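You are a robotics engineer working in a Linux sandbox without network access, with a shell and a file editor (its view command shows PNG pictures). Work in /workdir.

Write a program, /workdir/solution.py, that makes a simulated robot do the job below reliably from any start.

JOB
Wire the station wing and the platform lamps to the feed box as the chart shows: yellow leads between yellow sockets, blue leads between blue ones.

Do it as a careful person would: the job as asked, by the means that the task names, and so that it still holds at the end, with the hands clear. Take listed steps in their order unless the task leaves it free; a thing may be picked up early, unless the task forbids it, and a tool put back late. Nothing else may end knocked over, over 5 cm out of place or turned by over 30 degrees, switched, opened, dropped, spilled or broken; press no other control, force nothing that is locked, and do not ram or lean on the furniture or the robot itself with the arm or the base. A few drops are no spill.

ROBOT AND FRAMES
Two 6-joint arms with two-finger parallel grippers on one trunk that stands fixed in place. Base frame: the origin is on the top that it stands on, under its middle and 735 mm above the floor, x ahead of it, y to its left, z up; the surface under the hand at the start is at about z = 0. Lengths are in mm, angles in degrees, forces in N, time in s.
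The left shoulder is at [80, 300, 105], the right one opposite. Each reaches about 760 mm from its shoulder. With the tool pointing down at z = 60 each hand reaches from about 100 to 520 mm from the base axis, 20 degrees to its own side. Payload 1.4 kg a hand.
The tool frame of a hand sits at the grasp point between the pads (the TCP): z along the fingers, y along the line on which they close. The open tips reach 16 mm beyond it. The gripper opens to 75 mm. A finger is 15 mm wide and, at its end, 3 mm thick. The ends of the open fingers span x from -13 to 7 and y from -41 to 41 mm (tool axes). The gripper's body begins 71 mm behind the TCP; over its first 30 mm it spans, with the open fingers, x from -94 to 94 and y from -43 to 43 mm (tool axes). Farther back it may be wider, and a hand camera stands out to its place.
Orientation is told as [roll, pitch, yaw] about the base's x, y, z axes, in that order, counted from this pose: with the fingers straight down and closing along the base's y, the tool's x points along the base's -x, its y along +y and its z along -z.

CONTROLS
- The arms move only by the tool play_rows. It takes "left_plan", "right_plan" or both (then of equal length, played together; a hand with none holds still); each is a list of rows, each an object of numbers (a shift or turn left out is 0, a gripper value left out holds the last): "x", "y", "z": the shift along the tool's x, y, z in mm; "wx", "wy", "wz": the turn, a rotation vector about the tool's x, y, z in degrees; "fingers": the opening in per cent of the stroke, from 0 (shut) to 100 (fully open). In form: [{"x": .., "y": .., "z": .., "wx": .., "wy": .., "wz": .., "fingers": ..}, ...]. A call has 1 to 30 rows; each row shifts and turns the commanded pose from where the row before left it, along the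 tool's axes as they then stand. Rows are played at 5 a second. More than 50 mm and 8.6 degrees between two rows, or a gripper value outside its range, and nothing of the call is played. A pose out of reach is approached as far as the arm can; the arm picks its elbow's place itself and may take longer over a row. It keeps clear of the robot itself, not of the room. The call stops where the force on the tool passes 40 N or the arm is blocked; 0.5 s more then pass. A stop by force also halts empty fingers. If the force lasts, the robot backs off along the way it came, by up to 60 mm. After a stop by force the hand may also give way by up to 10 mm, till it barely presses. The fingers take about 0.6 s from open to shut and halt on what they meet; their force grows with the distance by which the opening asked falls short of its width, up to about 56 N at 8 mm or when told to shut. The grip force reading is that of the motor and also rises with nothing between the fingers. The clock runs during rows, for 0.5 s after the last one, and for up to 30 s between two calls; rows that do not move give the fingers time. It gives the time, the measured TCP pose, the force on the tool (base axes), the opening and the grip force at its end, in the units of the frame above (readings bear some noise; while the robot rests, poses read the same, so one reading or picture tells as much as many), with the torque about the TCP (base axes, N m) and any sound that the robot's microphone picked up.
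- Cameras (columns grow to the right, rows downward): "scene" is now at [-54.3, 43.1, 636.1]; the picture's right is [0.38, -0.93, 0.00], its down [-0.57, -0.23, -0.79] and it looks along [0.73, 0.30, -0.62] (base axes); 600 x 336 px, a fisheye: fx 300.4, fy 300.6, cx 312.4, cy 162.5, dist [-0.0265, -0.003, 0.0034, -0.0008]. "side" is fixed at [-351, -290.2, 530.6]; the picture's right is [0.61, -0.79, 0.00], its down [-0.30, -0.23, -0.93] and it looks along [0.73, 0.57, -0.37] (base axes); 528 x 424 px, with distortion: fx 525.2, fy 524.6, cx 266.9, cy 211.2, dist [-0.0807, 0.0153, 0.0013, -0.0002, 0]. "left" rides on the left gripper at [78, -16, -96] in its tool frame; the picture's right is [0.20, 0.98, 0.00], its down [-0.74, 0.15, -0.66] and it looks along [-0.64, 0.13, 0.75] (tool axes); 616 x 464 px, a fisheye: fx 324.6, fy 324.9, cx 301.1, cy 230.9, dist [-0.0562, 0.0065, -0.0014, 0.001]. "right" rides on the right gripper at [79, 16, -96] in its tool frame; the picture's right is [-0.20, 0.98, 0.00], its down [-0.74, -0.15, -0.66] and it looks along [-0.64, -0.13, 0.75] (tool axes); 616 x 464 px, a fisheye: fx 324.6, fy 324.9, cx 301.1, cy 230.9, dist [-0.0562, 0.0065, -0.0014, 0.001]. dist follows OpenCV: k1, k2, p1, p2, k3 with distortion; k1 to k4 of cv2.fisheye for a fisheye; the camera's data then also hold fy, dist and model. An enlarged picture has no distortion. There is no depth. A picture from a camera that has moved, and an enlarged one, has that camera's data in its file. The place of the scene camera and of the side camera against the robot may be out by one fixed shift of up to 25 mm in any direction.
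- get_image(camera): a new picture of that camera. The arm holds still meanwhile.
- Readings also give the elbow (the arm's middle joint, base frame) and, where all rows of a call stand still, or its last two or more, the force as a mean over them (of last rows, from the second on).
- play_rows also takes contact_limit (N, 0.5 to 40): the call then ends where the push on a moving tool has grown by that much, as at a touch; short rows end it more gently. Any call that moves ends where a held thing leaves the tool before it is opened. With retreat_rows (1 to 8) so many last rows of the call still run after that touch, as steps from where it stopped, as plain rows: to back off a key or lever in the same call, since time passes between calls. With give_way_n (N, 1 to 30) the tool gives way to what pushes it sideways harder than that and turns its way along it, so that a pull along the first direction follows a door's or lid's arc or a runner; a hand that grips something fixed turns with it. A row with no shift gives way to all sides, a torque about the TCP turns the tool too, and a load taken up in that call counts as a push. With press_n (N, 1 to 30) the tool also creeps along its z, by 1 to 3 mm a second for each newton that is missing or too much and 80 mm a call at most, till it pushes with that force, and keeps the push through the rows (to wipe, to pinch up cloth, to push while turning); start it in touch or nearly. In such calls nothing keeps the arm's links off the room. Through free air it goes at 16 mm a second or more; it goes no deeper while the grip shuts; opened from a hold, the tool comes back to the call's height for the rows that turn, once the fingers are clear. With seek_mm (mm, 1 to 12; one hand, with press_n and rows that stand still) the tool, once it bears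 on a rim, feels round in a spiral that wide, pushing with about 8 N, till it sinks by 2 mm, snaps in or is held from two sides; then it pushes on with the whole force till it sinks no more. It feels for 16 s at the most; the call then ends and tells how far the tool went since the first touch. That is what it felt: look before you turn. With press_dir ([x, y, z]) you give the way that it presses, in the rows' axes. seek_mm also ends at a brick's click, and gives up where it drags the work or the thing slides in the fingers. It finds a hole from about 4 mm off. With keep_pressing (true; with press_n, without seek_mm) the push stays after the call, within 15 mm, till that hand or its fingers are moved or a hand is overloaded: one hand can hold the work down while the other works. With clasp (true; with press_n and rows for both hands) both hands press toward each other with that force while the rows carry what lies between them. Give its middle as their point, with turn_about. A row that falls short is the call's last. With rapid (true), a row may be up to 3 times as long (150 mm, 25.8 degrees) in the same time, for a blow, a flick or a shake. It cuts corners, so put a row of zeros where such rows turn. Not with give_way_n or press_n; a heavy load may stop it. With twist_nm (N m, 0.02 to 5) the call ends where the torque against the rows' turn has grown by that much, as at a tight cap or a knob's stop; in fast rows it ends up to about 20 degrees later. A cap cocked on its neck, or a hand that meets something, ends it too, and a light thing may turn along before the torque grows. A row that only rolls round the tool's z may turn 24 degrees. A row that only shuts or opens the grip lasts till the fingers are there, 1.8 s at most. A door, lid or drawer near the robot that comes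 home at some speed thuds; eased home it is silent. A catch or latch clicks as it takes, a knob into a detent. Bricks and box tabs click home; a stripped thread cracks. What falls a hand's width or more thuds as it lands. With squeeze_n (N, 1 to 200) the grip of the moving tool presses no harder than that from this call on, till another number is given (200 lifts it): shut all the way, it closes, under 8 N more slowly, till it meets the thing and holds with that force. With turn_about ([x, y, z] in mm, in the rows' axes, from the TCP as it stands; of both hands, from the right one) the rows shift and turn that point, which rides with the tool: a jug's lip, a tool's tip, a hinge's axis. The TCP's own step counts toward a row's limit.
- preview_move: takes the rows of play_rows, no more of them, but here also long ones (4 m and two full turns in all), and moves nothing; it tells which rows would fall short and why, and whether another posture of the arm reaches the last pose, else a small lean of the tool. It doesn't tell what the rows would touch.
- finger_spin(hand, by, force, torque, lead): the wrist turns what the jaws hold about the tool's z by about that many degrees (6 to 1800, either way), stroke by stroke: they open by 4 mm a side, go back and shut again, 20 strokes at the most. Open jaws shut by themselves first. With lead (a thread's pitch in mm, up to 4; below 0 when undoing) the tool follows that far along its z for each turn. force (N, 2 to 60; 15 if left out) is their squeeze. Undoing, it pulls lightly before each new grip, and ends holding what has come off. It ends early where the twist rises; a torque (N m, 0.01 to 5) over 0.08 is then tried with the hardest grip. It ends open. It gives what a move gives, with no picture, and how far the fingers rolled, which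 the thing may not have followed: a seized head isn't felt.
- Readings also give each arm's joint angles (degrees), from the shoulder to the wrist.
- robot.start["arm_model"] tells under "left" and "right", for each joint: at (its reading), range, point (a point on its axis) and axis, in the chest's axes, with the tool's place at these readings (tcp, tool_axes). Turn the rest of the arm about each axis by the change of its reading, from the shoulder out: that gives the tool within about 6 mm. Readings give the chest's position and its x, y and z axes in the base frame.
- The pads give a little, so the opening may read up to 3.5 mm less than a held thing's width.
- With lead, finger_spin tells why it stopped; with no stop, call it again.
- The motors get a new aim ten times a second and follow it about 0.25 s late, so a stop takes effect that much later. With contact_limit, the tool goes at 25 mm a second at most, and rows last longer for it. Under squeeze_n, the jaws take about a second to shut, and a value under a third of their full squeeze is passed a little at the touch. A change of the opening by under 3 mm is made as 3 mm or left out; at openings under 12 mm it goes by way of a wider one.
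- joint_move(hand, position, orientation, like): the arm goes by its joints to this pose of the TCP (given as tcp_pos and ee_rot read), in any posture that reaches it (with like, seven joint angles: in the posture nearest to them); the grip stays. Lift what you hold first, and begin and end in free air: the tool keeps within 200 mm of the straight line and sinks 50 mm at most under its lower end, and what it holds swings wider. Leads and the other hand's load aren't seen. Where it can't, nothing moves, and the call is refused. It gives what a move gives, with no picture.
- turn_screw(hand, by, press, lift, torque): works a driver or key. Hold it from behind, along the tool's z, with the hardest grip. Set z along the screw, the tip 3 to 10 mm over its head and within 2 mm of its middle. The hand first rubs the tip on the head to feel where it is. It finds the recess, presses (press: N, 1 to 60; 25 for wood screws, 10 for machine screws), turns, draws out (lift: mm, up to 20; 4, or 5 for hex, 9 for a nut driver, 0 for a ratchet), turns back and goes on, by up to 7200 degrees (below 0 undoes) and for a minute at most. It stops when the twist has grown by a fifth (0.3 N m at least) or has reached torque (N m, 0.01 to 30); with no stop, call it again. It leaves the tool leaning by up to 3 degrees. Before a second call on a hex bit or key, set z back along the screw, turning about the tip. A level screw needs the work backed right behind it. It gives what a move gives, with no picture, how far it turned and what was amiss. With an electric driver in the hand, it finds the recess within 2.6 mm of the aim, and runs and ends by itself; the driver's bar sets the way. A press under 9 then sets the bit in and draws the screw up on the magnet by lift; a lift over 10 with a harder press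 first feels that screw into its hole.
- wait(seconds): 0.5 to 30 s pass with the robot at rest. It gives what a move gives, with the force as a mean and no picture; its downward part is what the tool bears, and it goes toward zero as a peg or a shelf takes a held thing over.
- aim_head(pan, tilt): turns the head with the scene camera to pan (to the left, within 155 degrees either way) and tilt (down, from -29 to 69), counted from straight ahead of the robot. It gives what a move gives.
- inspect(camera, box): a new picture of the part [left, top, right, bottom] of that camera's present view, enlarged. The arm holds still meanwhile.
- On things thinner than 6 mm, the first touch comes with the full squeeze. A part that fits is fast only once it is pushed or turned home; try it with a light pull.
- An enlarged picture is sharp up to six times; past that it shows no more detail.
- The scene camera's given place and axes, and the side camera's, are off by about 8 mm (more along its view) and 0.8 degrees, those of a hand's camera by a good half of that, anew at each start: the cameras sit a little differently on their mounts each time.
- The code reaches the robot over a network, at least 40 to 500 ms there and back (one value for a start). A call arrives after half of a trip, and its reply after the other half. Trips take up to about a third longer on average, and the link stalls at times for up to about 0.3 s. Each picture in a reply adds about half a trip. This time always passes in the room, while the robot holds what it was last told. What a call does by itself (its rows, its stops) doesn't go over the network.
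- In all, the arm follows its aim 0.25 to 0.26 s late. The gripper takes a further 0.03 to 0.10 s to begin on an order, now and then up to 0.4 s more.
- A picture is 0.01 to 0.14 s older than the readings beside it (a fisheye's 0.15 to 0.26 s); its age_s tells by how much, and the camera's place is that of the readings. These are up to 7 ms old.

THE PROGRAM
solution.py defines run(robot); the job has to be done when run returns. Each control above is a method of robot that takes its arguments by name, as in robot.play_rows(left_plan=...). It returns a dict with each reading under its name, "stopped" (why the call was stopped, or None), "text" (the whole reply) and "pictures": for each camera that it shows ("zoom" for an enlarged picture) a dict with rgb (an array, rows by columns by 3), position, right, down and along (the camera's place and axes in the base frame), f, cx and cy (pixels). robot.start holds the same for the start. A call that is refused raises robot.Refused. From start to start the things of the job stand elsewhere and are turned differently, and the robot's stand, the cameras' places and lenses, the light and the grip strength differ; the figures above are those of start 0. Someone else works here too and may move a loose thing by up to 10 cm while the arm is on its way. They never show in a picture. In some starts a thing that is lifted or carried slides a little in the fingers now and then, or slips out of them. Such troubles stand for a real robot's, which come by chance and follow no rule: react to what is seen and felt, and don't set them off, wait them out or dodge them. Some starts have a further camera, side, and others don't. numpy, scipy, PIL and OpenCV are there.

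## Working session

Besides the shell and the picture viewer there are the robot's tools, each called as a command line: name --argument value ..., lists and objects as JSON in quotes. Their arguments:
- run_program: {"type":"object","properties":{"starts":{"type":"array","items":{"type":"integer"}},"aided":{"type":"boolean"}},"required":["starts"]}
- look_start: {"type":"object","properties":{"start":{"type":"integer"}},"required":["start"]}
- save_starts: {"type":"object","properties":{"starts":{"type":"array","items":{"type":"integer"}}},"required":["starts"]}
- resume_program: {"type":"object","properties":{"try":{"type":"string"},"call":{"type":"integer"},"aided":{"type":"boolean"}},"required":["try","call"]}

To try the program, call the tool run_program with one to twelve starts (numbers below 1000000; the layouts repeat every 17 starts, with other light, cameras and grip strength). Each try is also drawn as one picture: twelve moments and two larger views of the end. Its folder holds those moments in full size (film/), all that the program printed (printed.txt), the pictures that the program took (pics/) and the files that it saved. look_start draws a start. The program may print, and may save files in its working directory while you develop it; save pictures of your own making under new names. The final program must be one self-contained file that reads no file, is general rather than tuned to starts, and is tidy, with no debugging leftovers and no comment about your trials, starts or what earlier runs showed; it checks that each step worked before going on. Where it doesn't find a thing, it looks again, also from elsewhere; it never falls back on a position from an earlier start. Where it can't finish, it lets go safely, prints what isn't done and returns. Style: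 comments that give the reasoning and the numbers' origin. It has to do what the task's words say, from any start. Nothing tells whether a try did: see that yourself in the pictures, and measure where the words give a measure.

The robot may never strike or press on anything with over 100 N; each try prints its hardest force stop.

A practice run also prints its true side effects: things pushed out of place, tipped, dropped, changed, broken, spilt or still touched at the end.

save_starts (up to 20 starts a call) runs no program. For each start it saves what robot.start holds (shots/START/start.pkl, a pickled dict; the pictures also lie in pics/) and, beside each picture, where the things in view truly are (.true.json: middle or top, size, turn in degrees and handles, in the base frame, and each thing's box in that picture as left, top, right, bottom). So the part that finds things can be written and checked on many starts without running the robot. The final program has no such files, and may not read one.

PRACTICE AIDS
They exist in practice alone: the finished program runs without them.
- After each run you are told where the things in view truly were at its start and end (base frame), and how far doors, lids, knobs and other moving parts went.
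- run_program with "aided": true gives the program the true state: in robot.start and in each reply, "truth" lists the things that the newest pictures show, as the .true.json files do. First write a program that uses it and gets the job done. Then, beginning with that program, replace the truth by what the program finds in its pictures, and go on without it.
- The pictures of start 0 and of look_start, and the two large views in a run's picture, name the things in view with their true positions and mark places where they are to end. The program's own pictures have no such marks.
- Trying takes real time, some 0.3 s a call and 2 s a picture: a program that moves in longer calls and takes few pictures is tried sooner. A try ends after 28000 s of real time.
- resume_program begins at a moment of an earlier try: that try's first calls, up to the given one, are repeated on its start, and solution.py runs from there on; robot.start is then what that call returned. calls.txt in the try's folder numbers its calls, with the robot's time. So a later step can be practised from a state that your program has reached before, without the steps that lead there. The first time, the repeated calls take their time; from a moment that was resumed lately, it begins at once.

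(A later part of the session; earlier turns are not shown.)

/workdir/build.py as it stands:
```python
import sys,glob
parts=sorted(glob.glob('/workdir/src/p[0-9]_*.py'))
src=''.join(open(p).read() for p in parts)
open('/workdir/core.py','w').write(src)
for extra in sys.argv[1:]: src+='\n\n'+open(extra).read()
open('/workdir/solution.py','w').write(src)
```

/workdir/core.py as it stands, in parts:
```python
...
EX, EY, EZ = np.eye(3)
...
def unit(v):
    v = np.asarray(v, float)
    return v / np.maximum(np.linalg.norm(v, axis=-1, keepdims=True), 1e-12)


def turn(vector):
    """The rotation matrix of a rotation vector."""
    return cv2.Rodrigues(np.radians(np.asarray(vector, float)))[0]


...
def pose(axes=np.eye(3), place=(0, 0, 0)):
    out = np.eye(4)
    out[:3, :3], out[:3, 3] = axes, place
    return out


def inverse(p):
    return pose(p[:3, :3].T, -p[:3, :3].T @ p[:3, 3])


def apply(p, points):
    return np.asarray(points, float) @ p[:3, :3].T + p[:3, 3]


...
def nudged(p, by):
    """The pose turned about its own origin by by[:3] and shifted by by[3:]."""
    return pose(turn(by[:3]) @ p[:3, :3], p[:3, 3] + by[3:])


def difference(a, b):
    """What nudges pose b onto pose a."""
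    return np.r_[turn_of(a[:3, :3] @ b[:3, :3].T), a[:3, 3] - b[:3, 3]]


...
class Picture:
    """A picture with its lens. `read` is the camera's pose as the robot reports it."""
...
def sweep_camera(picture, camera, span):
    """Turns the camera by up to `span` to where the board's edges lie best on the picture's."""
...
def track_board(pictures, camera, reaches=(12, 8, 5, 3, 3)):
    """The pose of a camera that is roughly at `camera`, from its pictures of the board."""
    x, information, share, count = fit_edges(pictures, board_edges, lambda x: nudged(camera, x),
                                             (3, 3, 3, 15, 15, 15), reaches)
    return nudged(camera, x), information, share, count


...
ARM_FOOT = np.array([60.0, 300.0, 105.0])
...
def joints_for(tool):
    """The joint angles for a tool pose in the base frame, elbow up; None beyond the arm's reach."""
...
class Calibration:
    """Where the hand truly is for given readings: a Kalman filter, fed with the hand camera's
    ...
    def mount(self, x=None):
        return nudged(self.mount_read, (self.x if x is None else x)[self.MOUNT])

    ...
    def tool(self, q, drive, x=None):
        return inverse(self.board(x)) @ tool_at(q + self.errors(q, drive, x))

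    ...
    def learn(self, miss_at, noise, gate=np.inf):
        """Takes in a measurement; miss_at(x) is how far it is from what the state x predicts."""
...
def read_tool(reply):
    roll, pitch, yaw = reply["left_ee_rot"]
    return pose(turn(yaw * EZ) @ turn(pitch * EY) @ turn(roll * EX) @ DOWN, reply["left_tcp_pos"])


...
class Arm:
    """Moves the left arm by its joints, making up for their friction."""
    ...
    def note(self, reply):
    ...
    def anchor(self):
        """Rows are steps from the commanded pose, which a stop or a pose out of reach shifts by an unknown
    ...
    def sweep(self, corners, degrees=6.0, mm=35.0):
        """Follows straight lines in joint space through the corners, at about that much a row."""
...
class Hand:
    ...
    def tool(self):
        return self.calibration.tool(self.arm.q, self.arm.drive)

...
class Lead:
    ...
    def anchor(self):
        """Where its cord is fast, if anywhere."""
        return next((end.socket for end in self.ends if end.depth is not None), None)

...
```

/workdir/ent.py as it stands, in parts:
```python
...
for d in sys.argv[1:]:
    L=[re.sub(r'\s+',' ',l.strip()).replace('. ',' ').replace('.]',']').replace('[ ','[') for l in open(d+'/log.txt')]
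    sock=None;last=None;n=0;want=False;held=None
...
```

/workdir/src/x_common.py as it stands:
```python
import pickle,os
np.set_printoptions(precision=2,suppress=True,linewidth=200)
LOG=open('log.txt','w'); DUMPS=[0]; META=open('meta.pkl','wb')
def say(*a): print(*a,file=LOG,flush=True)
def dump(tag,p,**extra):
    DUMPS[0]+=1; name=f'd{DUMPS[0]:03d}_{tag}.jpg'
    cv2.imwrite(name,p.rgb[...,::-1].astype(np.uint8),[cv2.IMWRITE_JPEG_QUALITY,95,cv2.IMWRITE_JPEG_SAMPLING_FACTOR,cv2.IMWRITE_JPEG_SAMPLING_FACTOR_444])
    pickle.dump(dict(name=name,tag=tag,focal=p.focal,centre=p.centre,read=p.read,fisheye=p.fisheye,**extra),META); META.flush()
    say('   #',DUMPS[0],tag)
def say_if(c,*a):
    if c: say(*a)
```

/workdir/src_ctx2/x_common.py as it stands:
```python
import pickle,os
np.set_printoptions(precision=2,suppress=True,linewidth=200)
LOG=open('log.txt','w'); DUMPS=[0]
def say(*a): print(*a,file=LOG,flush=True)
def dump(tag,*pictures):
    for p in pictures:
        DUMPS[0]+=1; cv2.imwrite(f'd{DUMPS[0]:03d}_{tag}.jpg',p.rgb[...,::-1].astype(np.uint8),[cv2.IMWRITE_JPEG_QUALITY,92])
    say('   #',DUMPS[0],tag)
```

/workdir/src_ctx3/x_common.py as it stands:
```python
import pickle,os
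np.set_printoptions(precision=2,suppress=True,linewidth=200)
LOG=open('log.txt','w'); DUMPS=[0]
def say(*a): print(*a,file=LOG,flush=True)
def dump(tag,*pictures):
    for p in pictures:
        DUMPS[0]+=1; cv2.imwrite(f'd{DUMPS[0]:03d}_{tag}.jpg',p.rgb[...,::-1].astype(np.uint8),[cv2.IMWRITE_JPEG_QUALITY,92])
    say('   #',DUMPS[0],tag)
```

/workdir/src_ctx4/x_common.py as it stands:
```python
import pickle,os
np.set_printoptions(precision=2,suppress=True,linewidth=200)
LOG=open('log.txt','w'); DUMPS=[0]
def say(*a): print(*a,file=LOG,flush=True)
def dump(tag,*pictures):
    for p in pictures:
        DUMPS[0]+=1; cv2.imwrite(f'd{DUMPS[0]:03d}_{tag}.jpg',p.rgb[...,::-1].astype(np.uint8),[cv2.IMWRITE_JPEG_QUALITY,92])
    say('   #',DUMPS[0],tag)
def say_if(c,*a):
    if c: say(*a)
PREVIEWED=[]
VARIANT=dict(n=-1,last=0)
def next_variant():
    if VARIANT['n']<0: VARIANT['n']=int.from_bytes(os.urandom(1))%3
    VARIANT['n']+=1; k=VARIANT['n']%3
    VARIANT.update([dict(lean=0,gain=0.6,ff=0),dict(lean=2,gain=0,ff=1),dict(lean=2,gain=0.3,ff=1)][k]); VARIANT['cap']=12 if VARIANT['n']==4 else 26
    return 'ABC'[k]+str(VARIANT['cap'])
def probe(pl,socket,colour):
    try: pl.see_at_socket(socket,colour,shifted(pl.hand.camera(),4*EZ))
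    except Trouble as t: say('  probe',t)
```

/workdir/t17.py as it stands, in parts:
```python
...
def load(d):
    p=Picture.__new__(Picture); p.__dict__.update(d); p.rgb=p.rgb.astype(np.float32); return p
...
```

View /workdir/v/a.png

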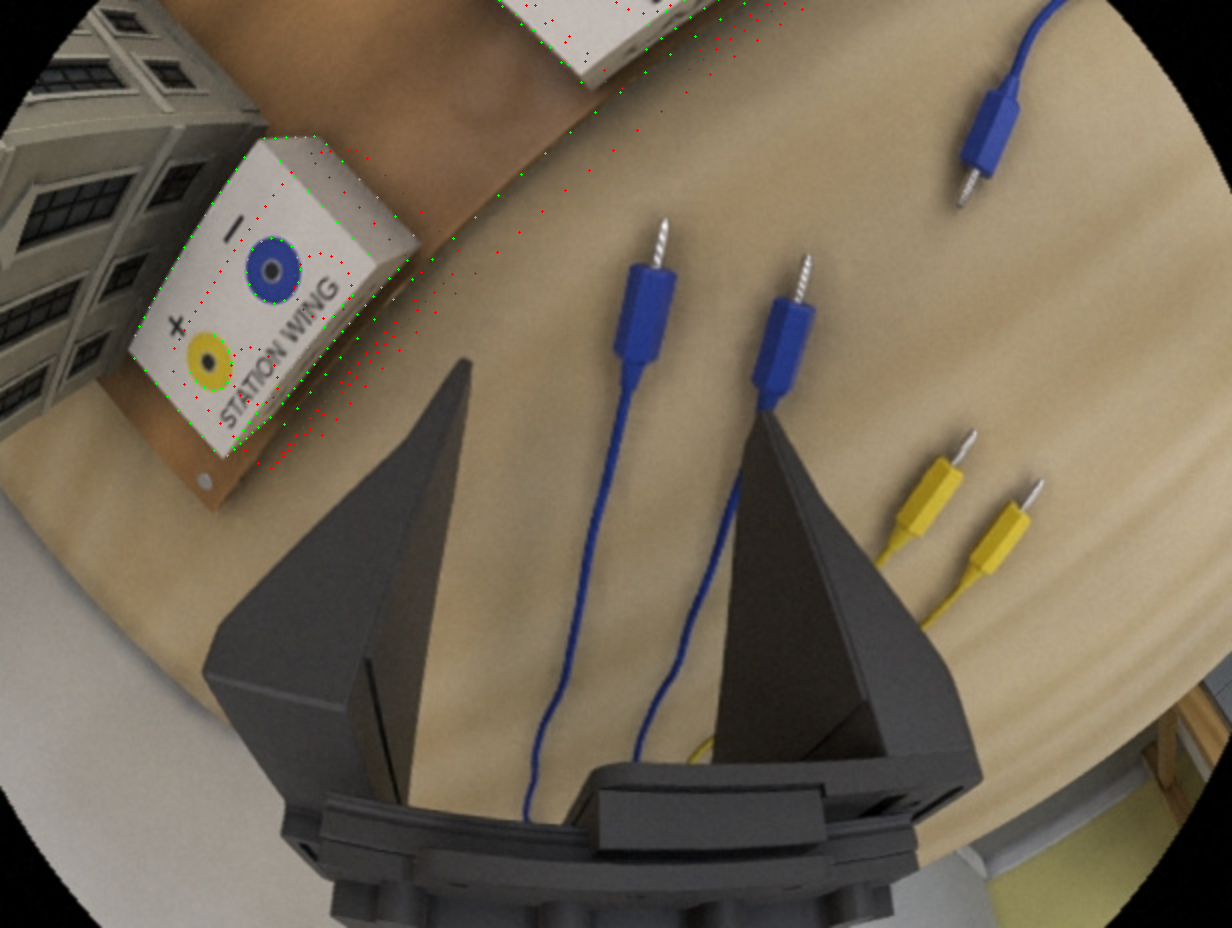

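```bash
cd /workdir && cat > src/x9.py <<'E'
def run(robot):
    B=pose(turn(-44.86*EZ),(467.8,190.1,0))
    print(robot.start['text'][:900])
    arm=Arm(robot)
    def rep(tag):
        arm.note(robot.wait(seconds=0.5))
        p=Picture(robot.get_image(camera='left')['pictures']['left'])
        cam=nudged(inverse(B)@p.read,np.array([-5,2.7,0,-14,-12,-9]))
        c,info,share,count=track_board([p],sweep_camera(p,cam,4),(12,12,8,8,5,3,3))
        print(tag,np.delete(arm.reply['left_joint angles'],2),arm.q.round(1),arm.command.round(1),difference(c,inverse(B)@p.read).round(1),round(share,2),arm.reply['left_contact_force'])
    rep('0')
    arm.anchor(); rep('a')
    for d in ((0,-3,6,-3,0,0),(0,-3,6,-3,0,0),(0,-3,6,-3,0,0),(0,-4,0,4,0,0),(0,-4,0,4,0,0),(0,-4,0,4,0,0),(0,-3,0,3,0,0)):
        arm.sweep([arm.q+d]); rep('d')
E
python3 build.py src/x_common.py src/x9.py
```

```text
(no output)
```

resume_program --try "018_start47" --call 91

```text
start 47: the program ran to its end; ended at 175 s after 26 calls; force stops 0; side effects: none; picture: runs/019_start47/film.png
truly, at the start (base frame, mm): yellow lead middle [475.0, 542.0, 2.0]; yellow plug middle [400.0, 407.0, 6.0], turned 158.0 degrees; yellow plug middle [437.0, 392.0, 6.0], turned 158.0 degrees; yellow lead middle [265.0, 55.0, 2.0]; yellow plug middle [350.0, 159.0, 6.0], turned 165.0 degrees; yellow plug middle [389.0, 149.0, 6.0], turned 165.0 degrees; blue lead middle [537.0, 498.0, 2.0]; blue plug middle [498.0, 348.0, 6.0], turned 173.0 degrees; blue plug middle [538.0, 344.0, 6.0], turned 173.0 degrees; blue lead middle [352.0, 187.0, 2.0]; blue plug middle [444.0, 279.0, 6.0], turned 162.0 degrees; blue plug middle [482.0, 267.0, 6.0], turned 162.0 degrees; scatter jar middle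 [543.0, -168.0, 396.0], turned -147.0 degrees; wiring chart middle [648.0, 31.0, 133.0], turned -135.0 degrees; model goods van middle [556.0, -153.0, 527.0], turned 43.0 degrees; scatter jar middle [618.0, -93.0, 396.0], turned -138.0 degrees
truly, at the end (base frame, mm): yellow lead middle [475.0, 542.0, 2.0]; yellow plug middle [400.0, 407.0, 6.0], turned 158.0 degrees; yellow plug middle [437.0, 392.0, 6.0], turned 158.0 degrees; yellow lead middle [265.0, 55.0, 2.0]; yellow plug middle [350.0, 159.0, 6.0], turned 165.0 degrees; yellow plug middle [389.0, 149.0, 6.0], turned 165.0 degrees; blue lead middle [537.0, 498.0, 2.0]; blue plug middle [498.0, 348.0, 6.0], turned 173.0 degrees; blue plug middle [538.0, 344.0, 6.0], turned 173.0 degrees; blue lead middle [307.0, 115.0, 24.0]; blue plug middle [444.0, 279.0, 6.0], turned 161.0 degrees; blue plug middle [325.0, 26.0, 52.0], turned -135.0 degrees; scatter jar middle [543.0, -168.0, 396.0], turned -147.0 degrees; wiring chart middle [648.0, 31.0, 133.0], turned -135.0 degrees; model goods van middle [556.0, -153.0, 527.0], turned 43.0 degrees; scatter jar middle [618.0, -93.0, 396.0], turned -138.0 degrees
t: 144.6
left_tcp_pos: [553.8, 361.1, 73.5]
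left_ee_rot: [-11.1, 10.3, 80.2]
left_contact_force: [-7.8, -2.6, -2.5]
left_ft_torque: [0.16, -0.23, -0.05]
left_gripper_width: 60.4
left_grasp_force: 0.0
left_joint angles: [-16.2, 56.2, 0.0, 36.6, 81.5, 76.0, 65.7]
left_elbow: [290.1, 367.0, 252.0]
right_tcp_pos: [312.1, -297.9, 301.4]
right_ee_rot: [0.6, -30.6, -0.3]
right_contact_force: [-1.1, 0.0, 0.1]
right_ft_torque: [0.03, -0.04, -0.05]
right_gripper_width: 75.0
right_grasp_force: 0.1
right_joint angles: [0.2, -9.4, 0.0, 72.3, 86.6, 89.7, 0.5]
right_elbow: [37.1, -299.9, 364.9]
left joints allow a turn about the tool's z of: [0.0, -50.0]
chest position: [0.1, -0.1, 105.1]
chest axes: [[1.0, 0.0, 0.0], [0.0, 1.0, 0.0], [0.0, 0.0, 1.0]]
head pan, tilt: [25.0, 51.9]
0 [-16.2  56.2  36.3  81.5  75.9  65.8] [-16.2  56.4  35.9  81.8  75.9  65.8] [-16.2  56.1  36.7  81.5  76.   65.7] [ -5.4   2.6  -0.1 -14.8 -12.4  -9. ] 0.9 [-7.4, -2.7, -2.3]
a [-16.2  56.1  36.3  81.1  75.9  65.8] [-16.2  56.1  36.4  81.   76.   65.8] [-16.2  56.4  35.9  81.8  75.9  65.8] [ -5.8   2.8   0.1 -15.2 -12.7  -9.6] 0.89 [-0.2, 0.1, 1.7]
d [-16.2  53.9  42.2  77.7  75.9  65.7] [-16.2  54.   41.9  77.8  75.9  65.7] [-16.2  51.6  43.2  76.5  75.9  65.8] [ -5.9   2.7   0.1 -13.7 -11.  -10. ] 0.89 [5.8, 1.2, 0.6]
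d [-16.3  51.8  48.1  74.   76.   65.6] [-16.3  51.8  47.9  74.1  76.   65.6] [-16.2  49.5  48.7  73.3  75.9  65.8] [ -5.8   2.7   0.1 -12.3  -9.8  -9.4] 0.92 [6.6, 2.3, 0.3]
d [-16.5  49.9  53.4  70.9  76.   65.5] [-16.5  49.9  53.4  70.9  76.   65.6] [-16.2  47.3  54.7  69.6  75.9  65.8] [ -5.7   2.6   0.  -10.6  -8.9  -8.9] 0.92 [5.9, 1.9, 1.4]
d [-16.4  46.4  53.5  75.6  76.   65.6] [-16.4  46.3  53.6  75.5  76.1  65.6] [-16.2  44.4  54.2  76.4  75.9  65.8] [-5.4  2.4 -0.  -9.6 -7.8 -7.9] 0.91 [2.7, 1.2, 0.0]
d [-16.5  42.   53.9  79.4  76.1  65.6] [-16.5  42.1  53.8  79.5  76.   65.6] [-16.2  40.8  54.2  81.   75.9  65.8] [-5.2  2.3 -0.  -8.9 -7.6 -7.9] 0.92 [4.5, 1.7, 1.4]
d [-16.4  37.8  54.1  82.4  76.1  65.5] [-16.4  37.8  54.1  82.5  76.1  65.6] [-16.2  36.6  54.2  85.   75.9  65.8] [-5.1  2.3 -0.1 -7.5 -6.4 -7.1] 0.95 [3.0, 1.5, 0.7]
d [-16.4  35.3  54.1  82.7  76.1  65.5] [-16.4  35.3  54.1  82.7  76.1  65.5] [-16.2  33.3  54.2  87.   75.9  65.8] [-5.   2.2 -0.1 -6.6 -6.  -8. ] 0.95 [1.0, 1.5, -0.9]
```

```bash
cd /workdir && ls runs/018_start47/pics | head -20; ls runs/018_start47/pics | wc -l; ls runs/017_start30/pics | wc -l; ls runs/019_start47/pics; cat $(ls runs/018_start47/pics/*left*.json | head -2 | tail -1)
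```

```text
000_left.json
000_left.png
000_right.json
000_right.png
000_scene.json
000_scene.png
000_side.json
000_side.png
006_scene.json
006_scene.png
007_zoom.json
007_zoom.png
008_zoom.json
008_zoom.png
009_zoom.json
009_zoom.png
012_left.json
012_left.png
014_left.json
014_left.png
92
852
115_left.json
115_left.png
118_left.json
118_left.png
122_left.json
122_left.png
125_left.json
125_left.png
128_left.json
128_left.png
132_left.json
132_left.png
135_left.json
135_left.png
138_left.json
138_left.png
142_left.json
142_left.png
{"position": [300.7, 250.4, 273.1], "right": [-0.0618, 0.997, -0.048], "down": [0.5579, 0.0744, 0.8265], "along": [0.8276, 0.0243, -0.5609], "f": 324.6, "cx": 301.1, "cy": 230.9, "fy": 324.9, "dist": [-0.0562, 0.0065, -0.0014, 0.001], "model": "fisheye", "age_s": 0.182}
```

```bash
cd /workdir && cat > t22.py <<'E'
import pickle,glob,json,sys,re; from core import *; from PIL import Image
np.set_printoptions(precision=1,suppress=True,linewidth=200)
def pic(f):
    d=json.load(open(f)); d['rgb']=np.array(Image.open(f[:-4]+'png').convert('RGB')); return Picture(d)
st=pickle.load(open('shots/13/start.pkl','rb')); mount=inverse(read_tool(st))@Picture(st['pictures']['left']).read
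for run in sys.argv[1:]:
    l=open(run+'/log.txt').readline(); v=[float(x) for x in re.findall(r'-?\d+\.?\d*',l)]
    B=pose(turn(v[3]*EZ),(v[0],v[1],0)); cal=Calibration(mount,B); out=[]
    fs=sorted(glob.glob(run+'/pics/*_left.json'),key=lambda f:int(f.split('/')[-1].split('_')[0]))[1:]
    if run.startswith('runs/018_start47'): fs+=sorted(glob.glob('runs/019_start47/pics/*_left.json'))
    for f in fs[:70]:
        p=pic(f); q=joints_for(p.read@inverse(mount))
        if q is None: continue
        pred=cal.tool(q,0)@cal.mount()
        for span in (0,5,14) if len(out)<2 else (0,4):
            c,info,share,count=track_board([p],sweep_camera(p,pred,span) if span else pred,(12,12,8,8,5,3,3))
            if share>0.68 and count>100:
                noise=np.linalg.inv(info+np.eye(6)*1e-3)+np.diag(np.repeat([0.25,1.0],3)**2)
                cal.learn(lambda x:difference(cal.tool(q,0,x)@cal.mount(x),c),noise,7); out.append((q,c,noise,f)); break
    pickle.dump((B,mount,out),open(run+'/looks.pkl','wb')); print(run,len(fs),len(out),cal.x)
E
(python3 t22.py runs/018_start47 runs/017_start30 runs/017_start17 runs/018_start43 & python3 t22.py runs/017_start26 runs/017_start18 runs/017_start41; wait)
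```

```text
runs/018_start47 20 20 [-0.1 -0.   0.4  4.9 -0.3 -0.7  0.   0.1  0.1  0.3  0.6 -0.   0.2  0.   0.   0.1  0.1  0.1 -0.1  0.4  0.2 -3.  -0.5  1.8 -0.2  0.9 -0.6 -2.4 -0.4 -1. ]
runs/017_start30 81 63 [ -0.4  -0.4  -0.8   6.4  -0.2  -0.6   0.    0.1   0.1   0.4   0.6   0.    0.2   0.    0.    0.1   0.1   0.1  -0.2  -0.2   0.2  -4.4   0.6   5.8  -0.    0.8  -0.3 -21.9  -4.3   3.5]
runs/017_start17 100 60 [-0.  -0.2 -0.1 -1.3  1.8  0.7  0.   0.   0.   0.3  0.6  0.   0.2  0.   0.   0.1  0.1  0.1 -0.  -0.3  0.1 -2.3 -1.9  1.9  0.1  0.5 -0.6 -2.9  4.7 -2.3]
runs/018_start43 16 14 [ -0.3  -0.6   1.    2.7  -0.5   3.2   0.    0.1   0.    0.4   0.4   0.    0.2   0.    0.    0.1   0.1   0.1   0.2   0.3  -0.3   4.6   1.1  -1.1  -0.2   1.   -0.3 -16.3   0.4  -5.6]
runs/017_start26 57 44 [  0.3  -0.   -0.    3.3  -0.3   3.2   0.    0.    0.1   0.2   0.4   0.    0.2   0.    0.    0.1   0.1   0.1   0.1  -0.2  -0.3 -10.1   3.9   7.    0.1   1.1  -0.5   5.7   9.7  -3.6]
runs/017_start18 60 56 [  0.   -1.1  -0.    2.2   1.2   1.1   0.    0.1   0.    0.2   0.6   0.    0.2   0.    0.    0.1   0.1   0.1  -0.5  -0.3  -0.5   4.1   4.7  -2.9  -0.2  -0.1   0.4 -11.3  -1.9   4.4]
runs/017_start41 67 52 [ -0.3  -0.4   0.   -3.8  -1.3  -1.    0.    0.    0.1   0.4   0.7   0.    0.2   0.    0.    0.1   0.1   0.1   0.2  -0.5  -0.3   3.4   3.3  -5.   -0.2   0.8  -0.7  29.2 -15.1  -3.7]
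```

```bash
cd /workdir && cat > t23.py <<'E'
import pickle,sys; from core import *; from scipy.optimize import least_squares
np.set_printoptions(precision=1,suppress=True,linewidth=200)
def fit(run,wide,show=False):
    B,mount,data=pickle.load(open(run+'/looks.pkl','rb')); cal=Calibration(mount,B); sd=np.sqrt(np.diag(cal.covariance)); x0=cal.x.copy()
    if wide: sd[1:4]=(8,10,8); sd[27:30]=(40,40,30)
    W=[np.linalg.cholesky(np.linalg.inv(n)).T for q,c,n,f in data]
    def res(x): return np.array([difference(c,cal.tool(q,0,x)@cal.mount(x)) for q,c,n,f in data])
    r=least_squares(lambda x:np.r_[np.concatenate([w@e for w,e in zip(W,res(x))]),2*(x-x0)/sd],x0,loss='soft_l1',max_nfev=12)
    e=res(r.x); print(run[-2:],wide,round(r.cost),r.x[:6],r.x[7:11].round(2),r.x[18:24],r.x[24:],np.median(np.abs(e),0))
    if show:
        for (q,c,n,f),ee in sorted(zip(data,e),key=lambda t:t[0][0][2])[::show]:
            out=unit((c[:3,3]-apply(inverse(B),ARM_FOOT))*(1,1,0)); print('   ',q,ee[:3],'rad %.1f z %.1f'%(ee[3:]@out,ee[5]))
for run in sys.argv[1:]:
    fit(run,0,run.endswith('47') and 1); fit(run,1,run.endswith('47') and 1)
E
python3 t23.py runs/018_start47 runs/017_start30 runs/017_start26 runs/017_start41 runs/017_start17
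```

```text
47 0 84 [-0.4  0.   1.6  3.9 -0.7 -1.4] [ 0.1 -0.1  0.4  0.4] [-0.1  0.2  0.  -0.6  0.6 -0. ] [-0.5  0.2 -1.1  0.5 -0.  -0.3] [0.3 0.2 0.1 1.3 1.7 0.5]
    [-16.2  55.8  37.   80.9  75.8  65.8] [-0.7  0.4  0.1] rad -5.3 z 0.2
    [-16.3  55.8  37.1  81.2  75.8  65.8] [-0.3  0.2 -0. ] rad -4.7 z 0.8
    [-16.2  55.6  37.6  81.   75.8  65.9] [-0.3  0.1 -0. ] rad -4.5 z 0.7
    [-16.3  53.6  42.9  77.4  75.9  65.7] [-0.8  0.4  0.1] rad -2.6 z -0.3
    [-16.4  51.5  48.6  73.9  75.9  65.6] [-0.7  0.3  0.1] rad -0.4 z -0.0
    [-16.4  49.6  53.9  70.8  75.9  65.6] [-0.6  0.2  0.1] rad 1.7 z 0.2
    [-16.5  46.   54.1  75.3  75.9  65.6] [-0.3  0.1  0. ] rad 2.2 z 0.3
    [-16.5  41.8  54.4  79.3  76.   65.6] [-0.2 -0.1 -0. ] rad 2.0 z -0.2
    [-16.4  35.1  54.6  82.6  76.   65.5] [-0.1 -0.2 -0.1] rad 4.0 z -0.4
    [-16.5  37.6  54.6  82.3  76.   65.5] [-0.2 -0.1 -0.1] rad 3.3 z 0.2
    [ 7.8 15.  69.4 80.6 90.3  0. ] [0.2 0.1 0. ] rad 0.4 z 1.5
    [  1.9  19.5  73.7  76.4  80.9 -57.5] [ 0.5  0.2 -0.3] rad -1.9 z 2.3
    [   4.8   30.8   75.9   72.6   75.  -105.1] [ 0.7 -0.3 -0. ] rad -1.7 z 3.7
    [22.7 -0.3 99.9 57.1 98.9 24.9] [-0.1 -0.1 -0.2] rad 0.0 z -1.2
    [ -8.    0.3 110.5  15.9  69.5 -17.1] [-0.8 -0.2 -0.1] rad 3.1 z -0.6
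    [ 50.4 -25.5 141.6   1.5  93.3   3.9] [-0.2  0.4 -0.1] rad -2.3 z -1.8
    [ 50.1 -16.3 142.9  -8.9  94.1   3.9] [-0.1 -0.1 -0.3] rad -0.5 z -0.6
    [ 50.1 -15.4 144.  -11.4  94.    4.6] [-0.1 -0.  -0.3] rad -0.1 z -0.2
    [ 50.  -15.8 144.4 -11.4  93.7   4.1] [-0.1  0.  -0.2] rad 0.1 z -0.3
    [ 50.3 -13.8 144.7 -11.9  93.8   4.8] [ 0.5 -0.3 -0.2] rad 1.3 z 0.9
47 1 83 [-0.4 -0.   1.7  3.9 -0.7 -1.4] [ 0.1 -0.1  0.4  0.4] [-0.1  0.2  0.1 -0.6  0.6 -0. ] [-0.6  0.2 -1.1  0.5 -0.  -0.3] [0.3 0.2 0.1 1.3 1.7 0.5]
    [-16.2  55.8  37.   80.9  75.8  65.8] [-0.7  0.4  0.1] rad -5.3 z 0.2
    [-16.3  55.8  37.1  81.2  75.8  65.8] [-0.3  0.2 -0. ] rad -4.7 z 0.8
    [-16.2  55.6  37.6  81.   75.8  65.9] [-0.3  0.1 -0. ] rad -4.5 z 0.7
    [-16.3  53.6  42.9  77.4  75.9  65.7] [-0.8  0.4  0.1] rad -2.6 z -0.3
    [-16.4  51.5  48.6  73.9  75.9  65.6] [-0.7  0.3  0.1] rad -0.4 z -0.0
    [-16.4  49.6  53.9  70.8  75.9  65.6] [-0.6  0.2  0.1] rad 1.7 z 0.2
    [-16.5  46.   54.1  75.3  75.9  65.6] [-0.3  0.1 -0. ] rad 2.2 z 0.3
    [-16.5  41.8  54.4  79.3  76.   65.6] [-0.2 -0.1 -0. ] rad 2.0 z -0.2
    [-16.4  35.1  54.6  82.6  76.   65.5] [-0.1 -0.2 -0.1] rad 4.0 z -0.4
    [-16.5  37.6  54.6  82.3  76.   65.5] [-0.2 -0.1 -0.1] rad 3.3 z 0.2
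    [ 7.8 15.  69.4 80.6 90.3  0. ] [0.2 0.1 0. ] rad 0.4 z 1.5
    [  1.9  19.5  73.7  76.4  80.9 -57.5] [ 0.4  0.2 -0.3] rad -1.8 z 2.3
    [   4.8   30.8   75.9   72.6   75.  -105.1] [ 0.7 -0.3 -0. ] rad -1.6 z 3.7
    [22.7 -0.3 99.9 57.1 98.9 24.9] [-0.1 -0.1 -0.2] rad 0.0 z -1.1
    [ -8.    0.3 110.5  15.9  69.5 -17.1] [-0.8 -0.2 -0.1] rad 3.2 z -0.6
    [ 50.4 -25.5 141.6   1.5  93.3   3.9] [-0.2  0.4 -0.1] rad -2.3 z -1.8
    [ 50.1 -16.3 142.9  -8.9  94.1   3.9] [-0.1 -0.1 -0.3] rad -0.5 z -0.6
    [ 50.1 -15.4 144.  -11.4  94.    4.6] [-0.1 -0.  -0.3] rad -0.0 z -0.2
    [ 50.  -15.8 144.4 -11.4  93.7   4.1] [-0.1  0.  -0.2] rad 0.1 z -0.3
    [ 50.3 -13.8 144.7 -11.9  93.8   4.8] [ 0.5 -0.2 -0.2] rad 1.4 z 0.9
30 0 187 [-1.7 -0.4 -0.6  6.6 -0.3 -0.6] [ 0.1 -0.   0.7  1.6] [-0.3 -0.2  0.1 -3.5  0.5  9. ] [  0.    1.    1.1 -17.9   3.3   1.9] [0.1 0.1 0.1 1.  0.8 0.7]
30 1 173 [-0.5 -0.5 -0.8  6.6  0.2 -0.7] [ 0.1  0.1  0.3 -1. ] [-0.2 -0.1  0.  -4.5  0.4  5.1] [  0.    0.7  -0.1 -20.8  -3.2   6.1] [0.1 0.1 0.2 1.  0.8 0.7]
26 0 168 [ 1.7 -0.3  0.2  3.6 -0.4  2.5] [0.  0.  0.1 0.3] [-0.  -0.2 -1.  -7.2  0.8  3.8] [ 0.1  0.8 -1.9 -1.1  1.1 -0.7] [0.1 0.2 0.2 0.8 0.7 1.5]
26 1 166 [ 1.7 -0.3  0.2  3.6 -0.4  2.5] [0.  0.  0.1 0.3] [-0.  -0.2 -1.  -7.2  0.8  3.9] [ 0.1  0.8 -1.9 -1.1  1.1 -0.6] [0.1 0.2 0.2 0.8 0.7 1.5]
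41 0 664 [ 1.2 -6.8  1.5 -1.9 -1.9 -1.2] [0.3 0.5 1.2 1.8] [-0.9 -0.9 -3.3  1.4  2.1 -4.8] [-1.3  2.1 -0.2  5.2 -2.9 -1.2] [0.7 0.3 0.2 1.8 3.6 1.8]
41 1 656 [ 1.2 -7.   1.7 -1.9 -1.9 -1.2] [0.3 0.5 1.2 1.8] [-0.8 -0.8 -3.3  1.4  2.1 -4.7] [-1.3  2.1 -0.2  5.1 -2.9 -1.2] [0.7 0.3 0.2 1.9 3.7 1.9]
17 0 87 [ 0.4 -0.3 -0.3 -1.2  1.7  1.1] [0.  0.  0.3 0.4] [-0.  -0.4  0.4 -2.4 -1.1  2. ] [-0.   0.4 -0.9 -2.5  1.  -0.2] [0.1 0.1 0.1 0.3 0.3 0.4]
17 1 91 [ 0.4 -0.4  0.3 -1.3  1.7  1.1] [ 0.  -0.1  0.3  0.4] [-0.  -0.4  0.4 -2.3 -1.1  1.9] [-0.   0.3 -1.  -2.5  1.  -0. ] [0.1 0.1 0.1 0.3 0.3 0.4]
```

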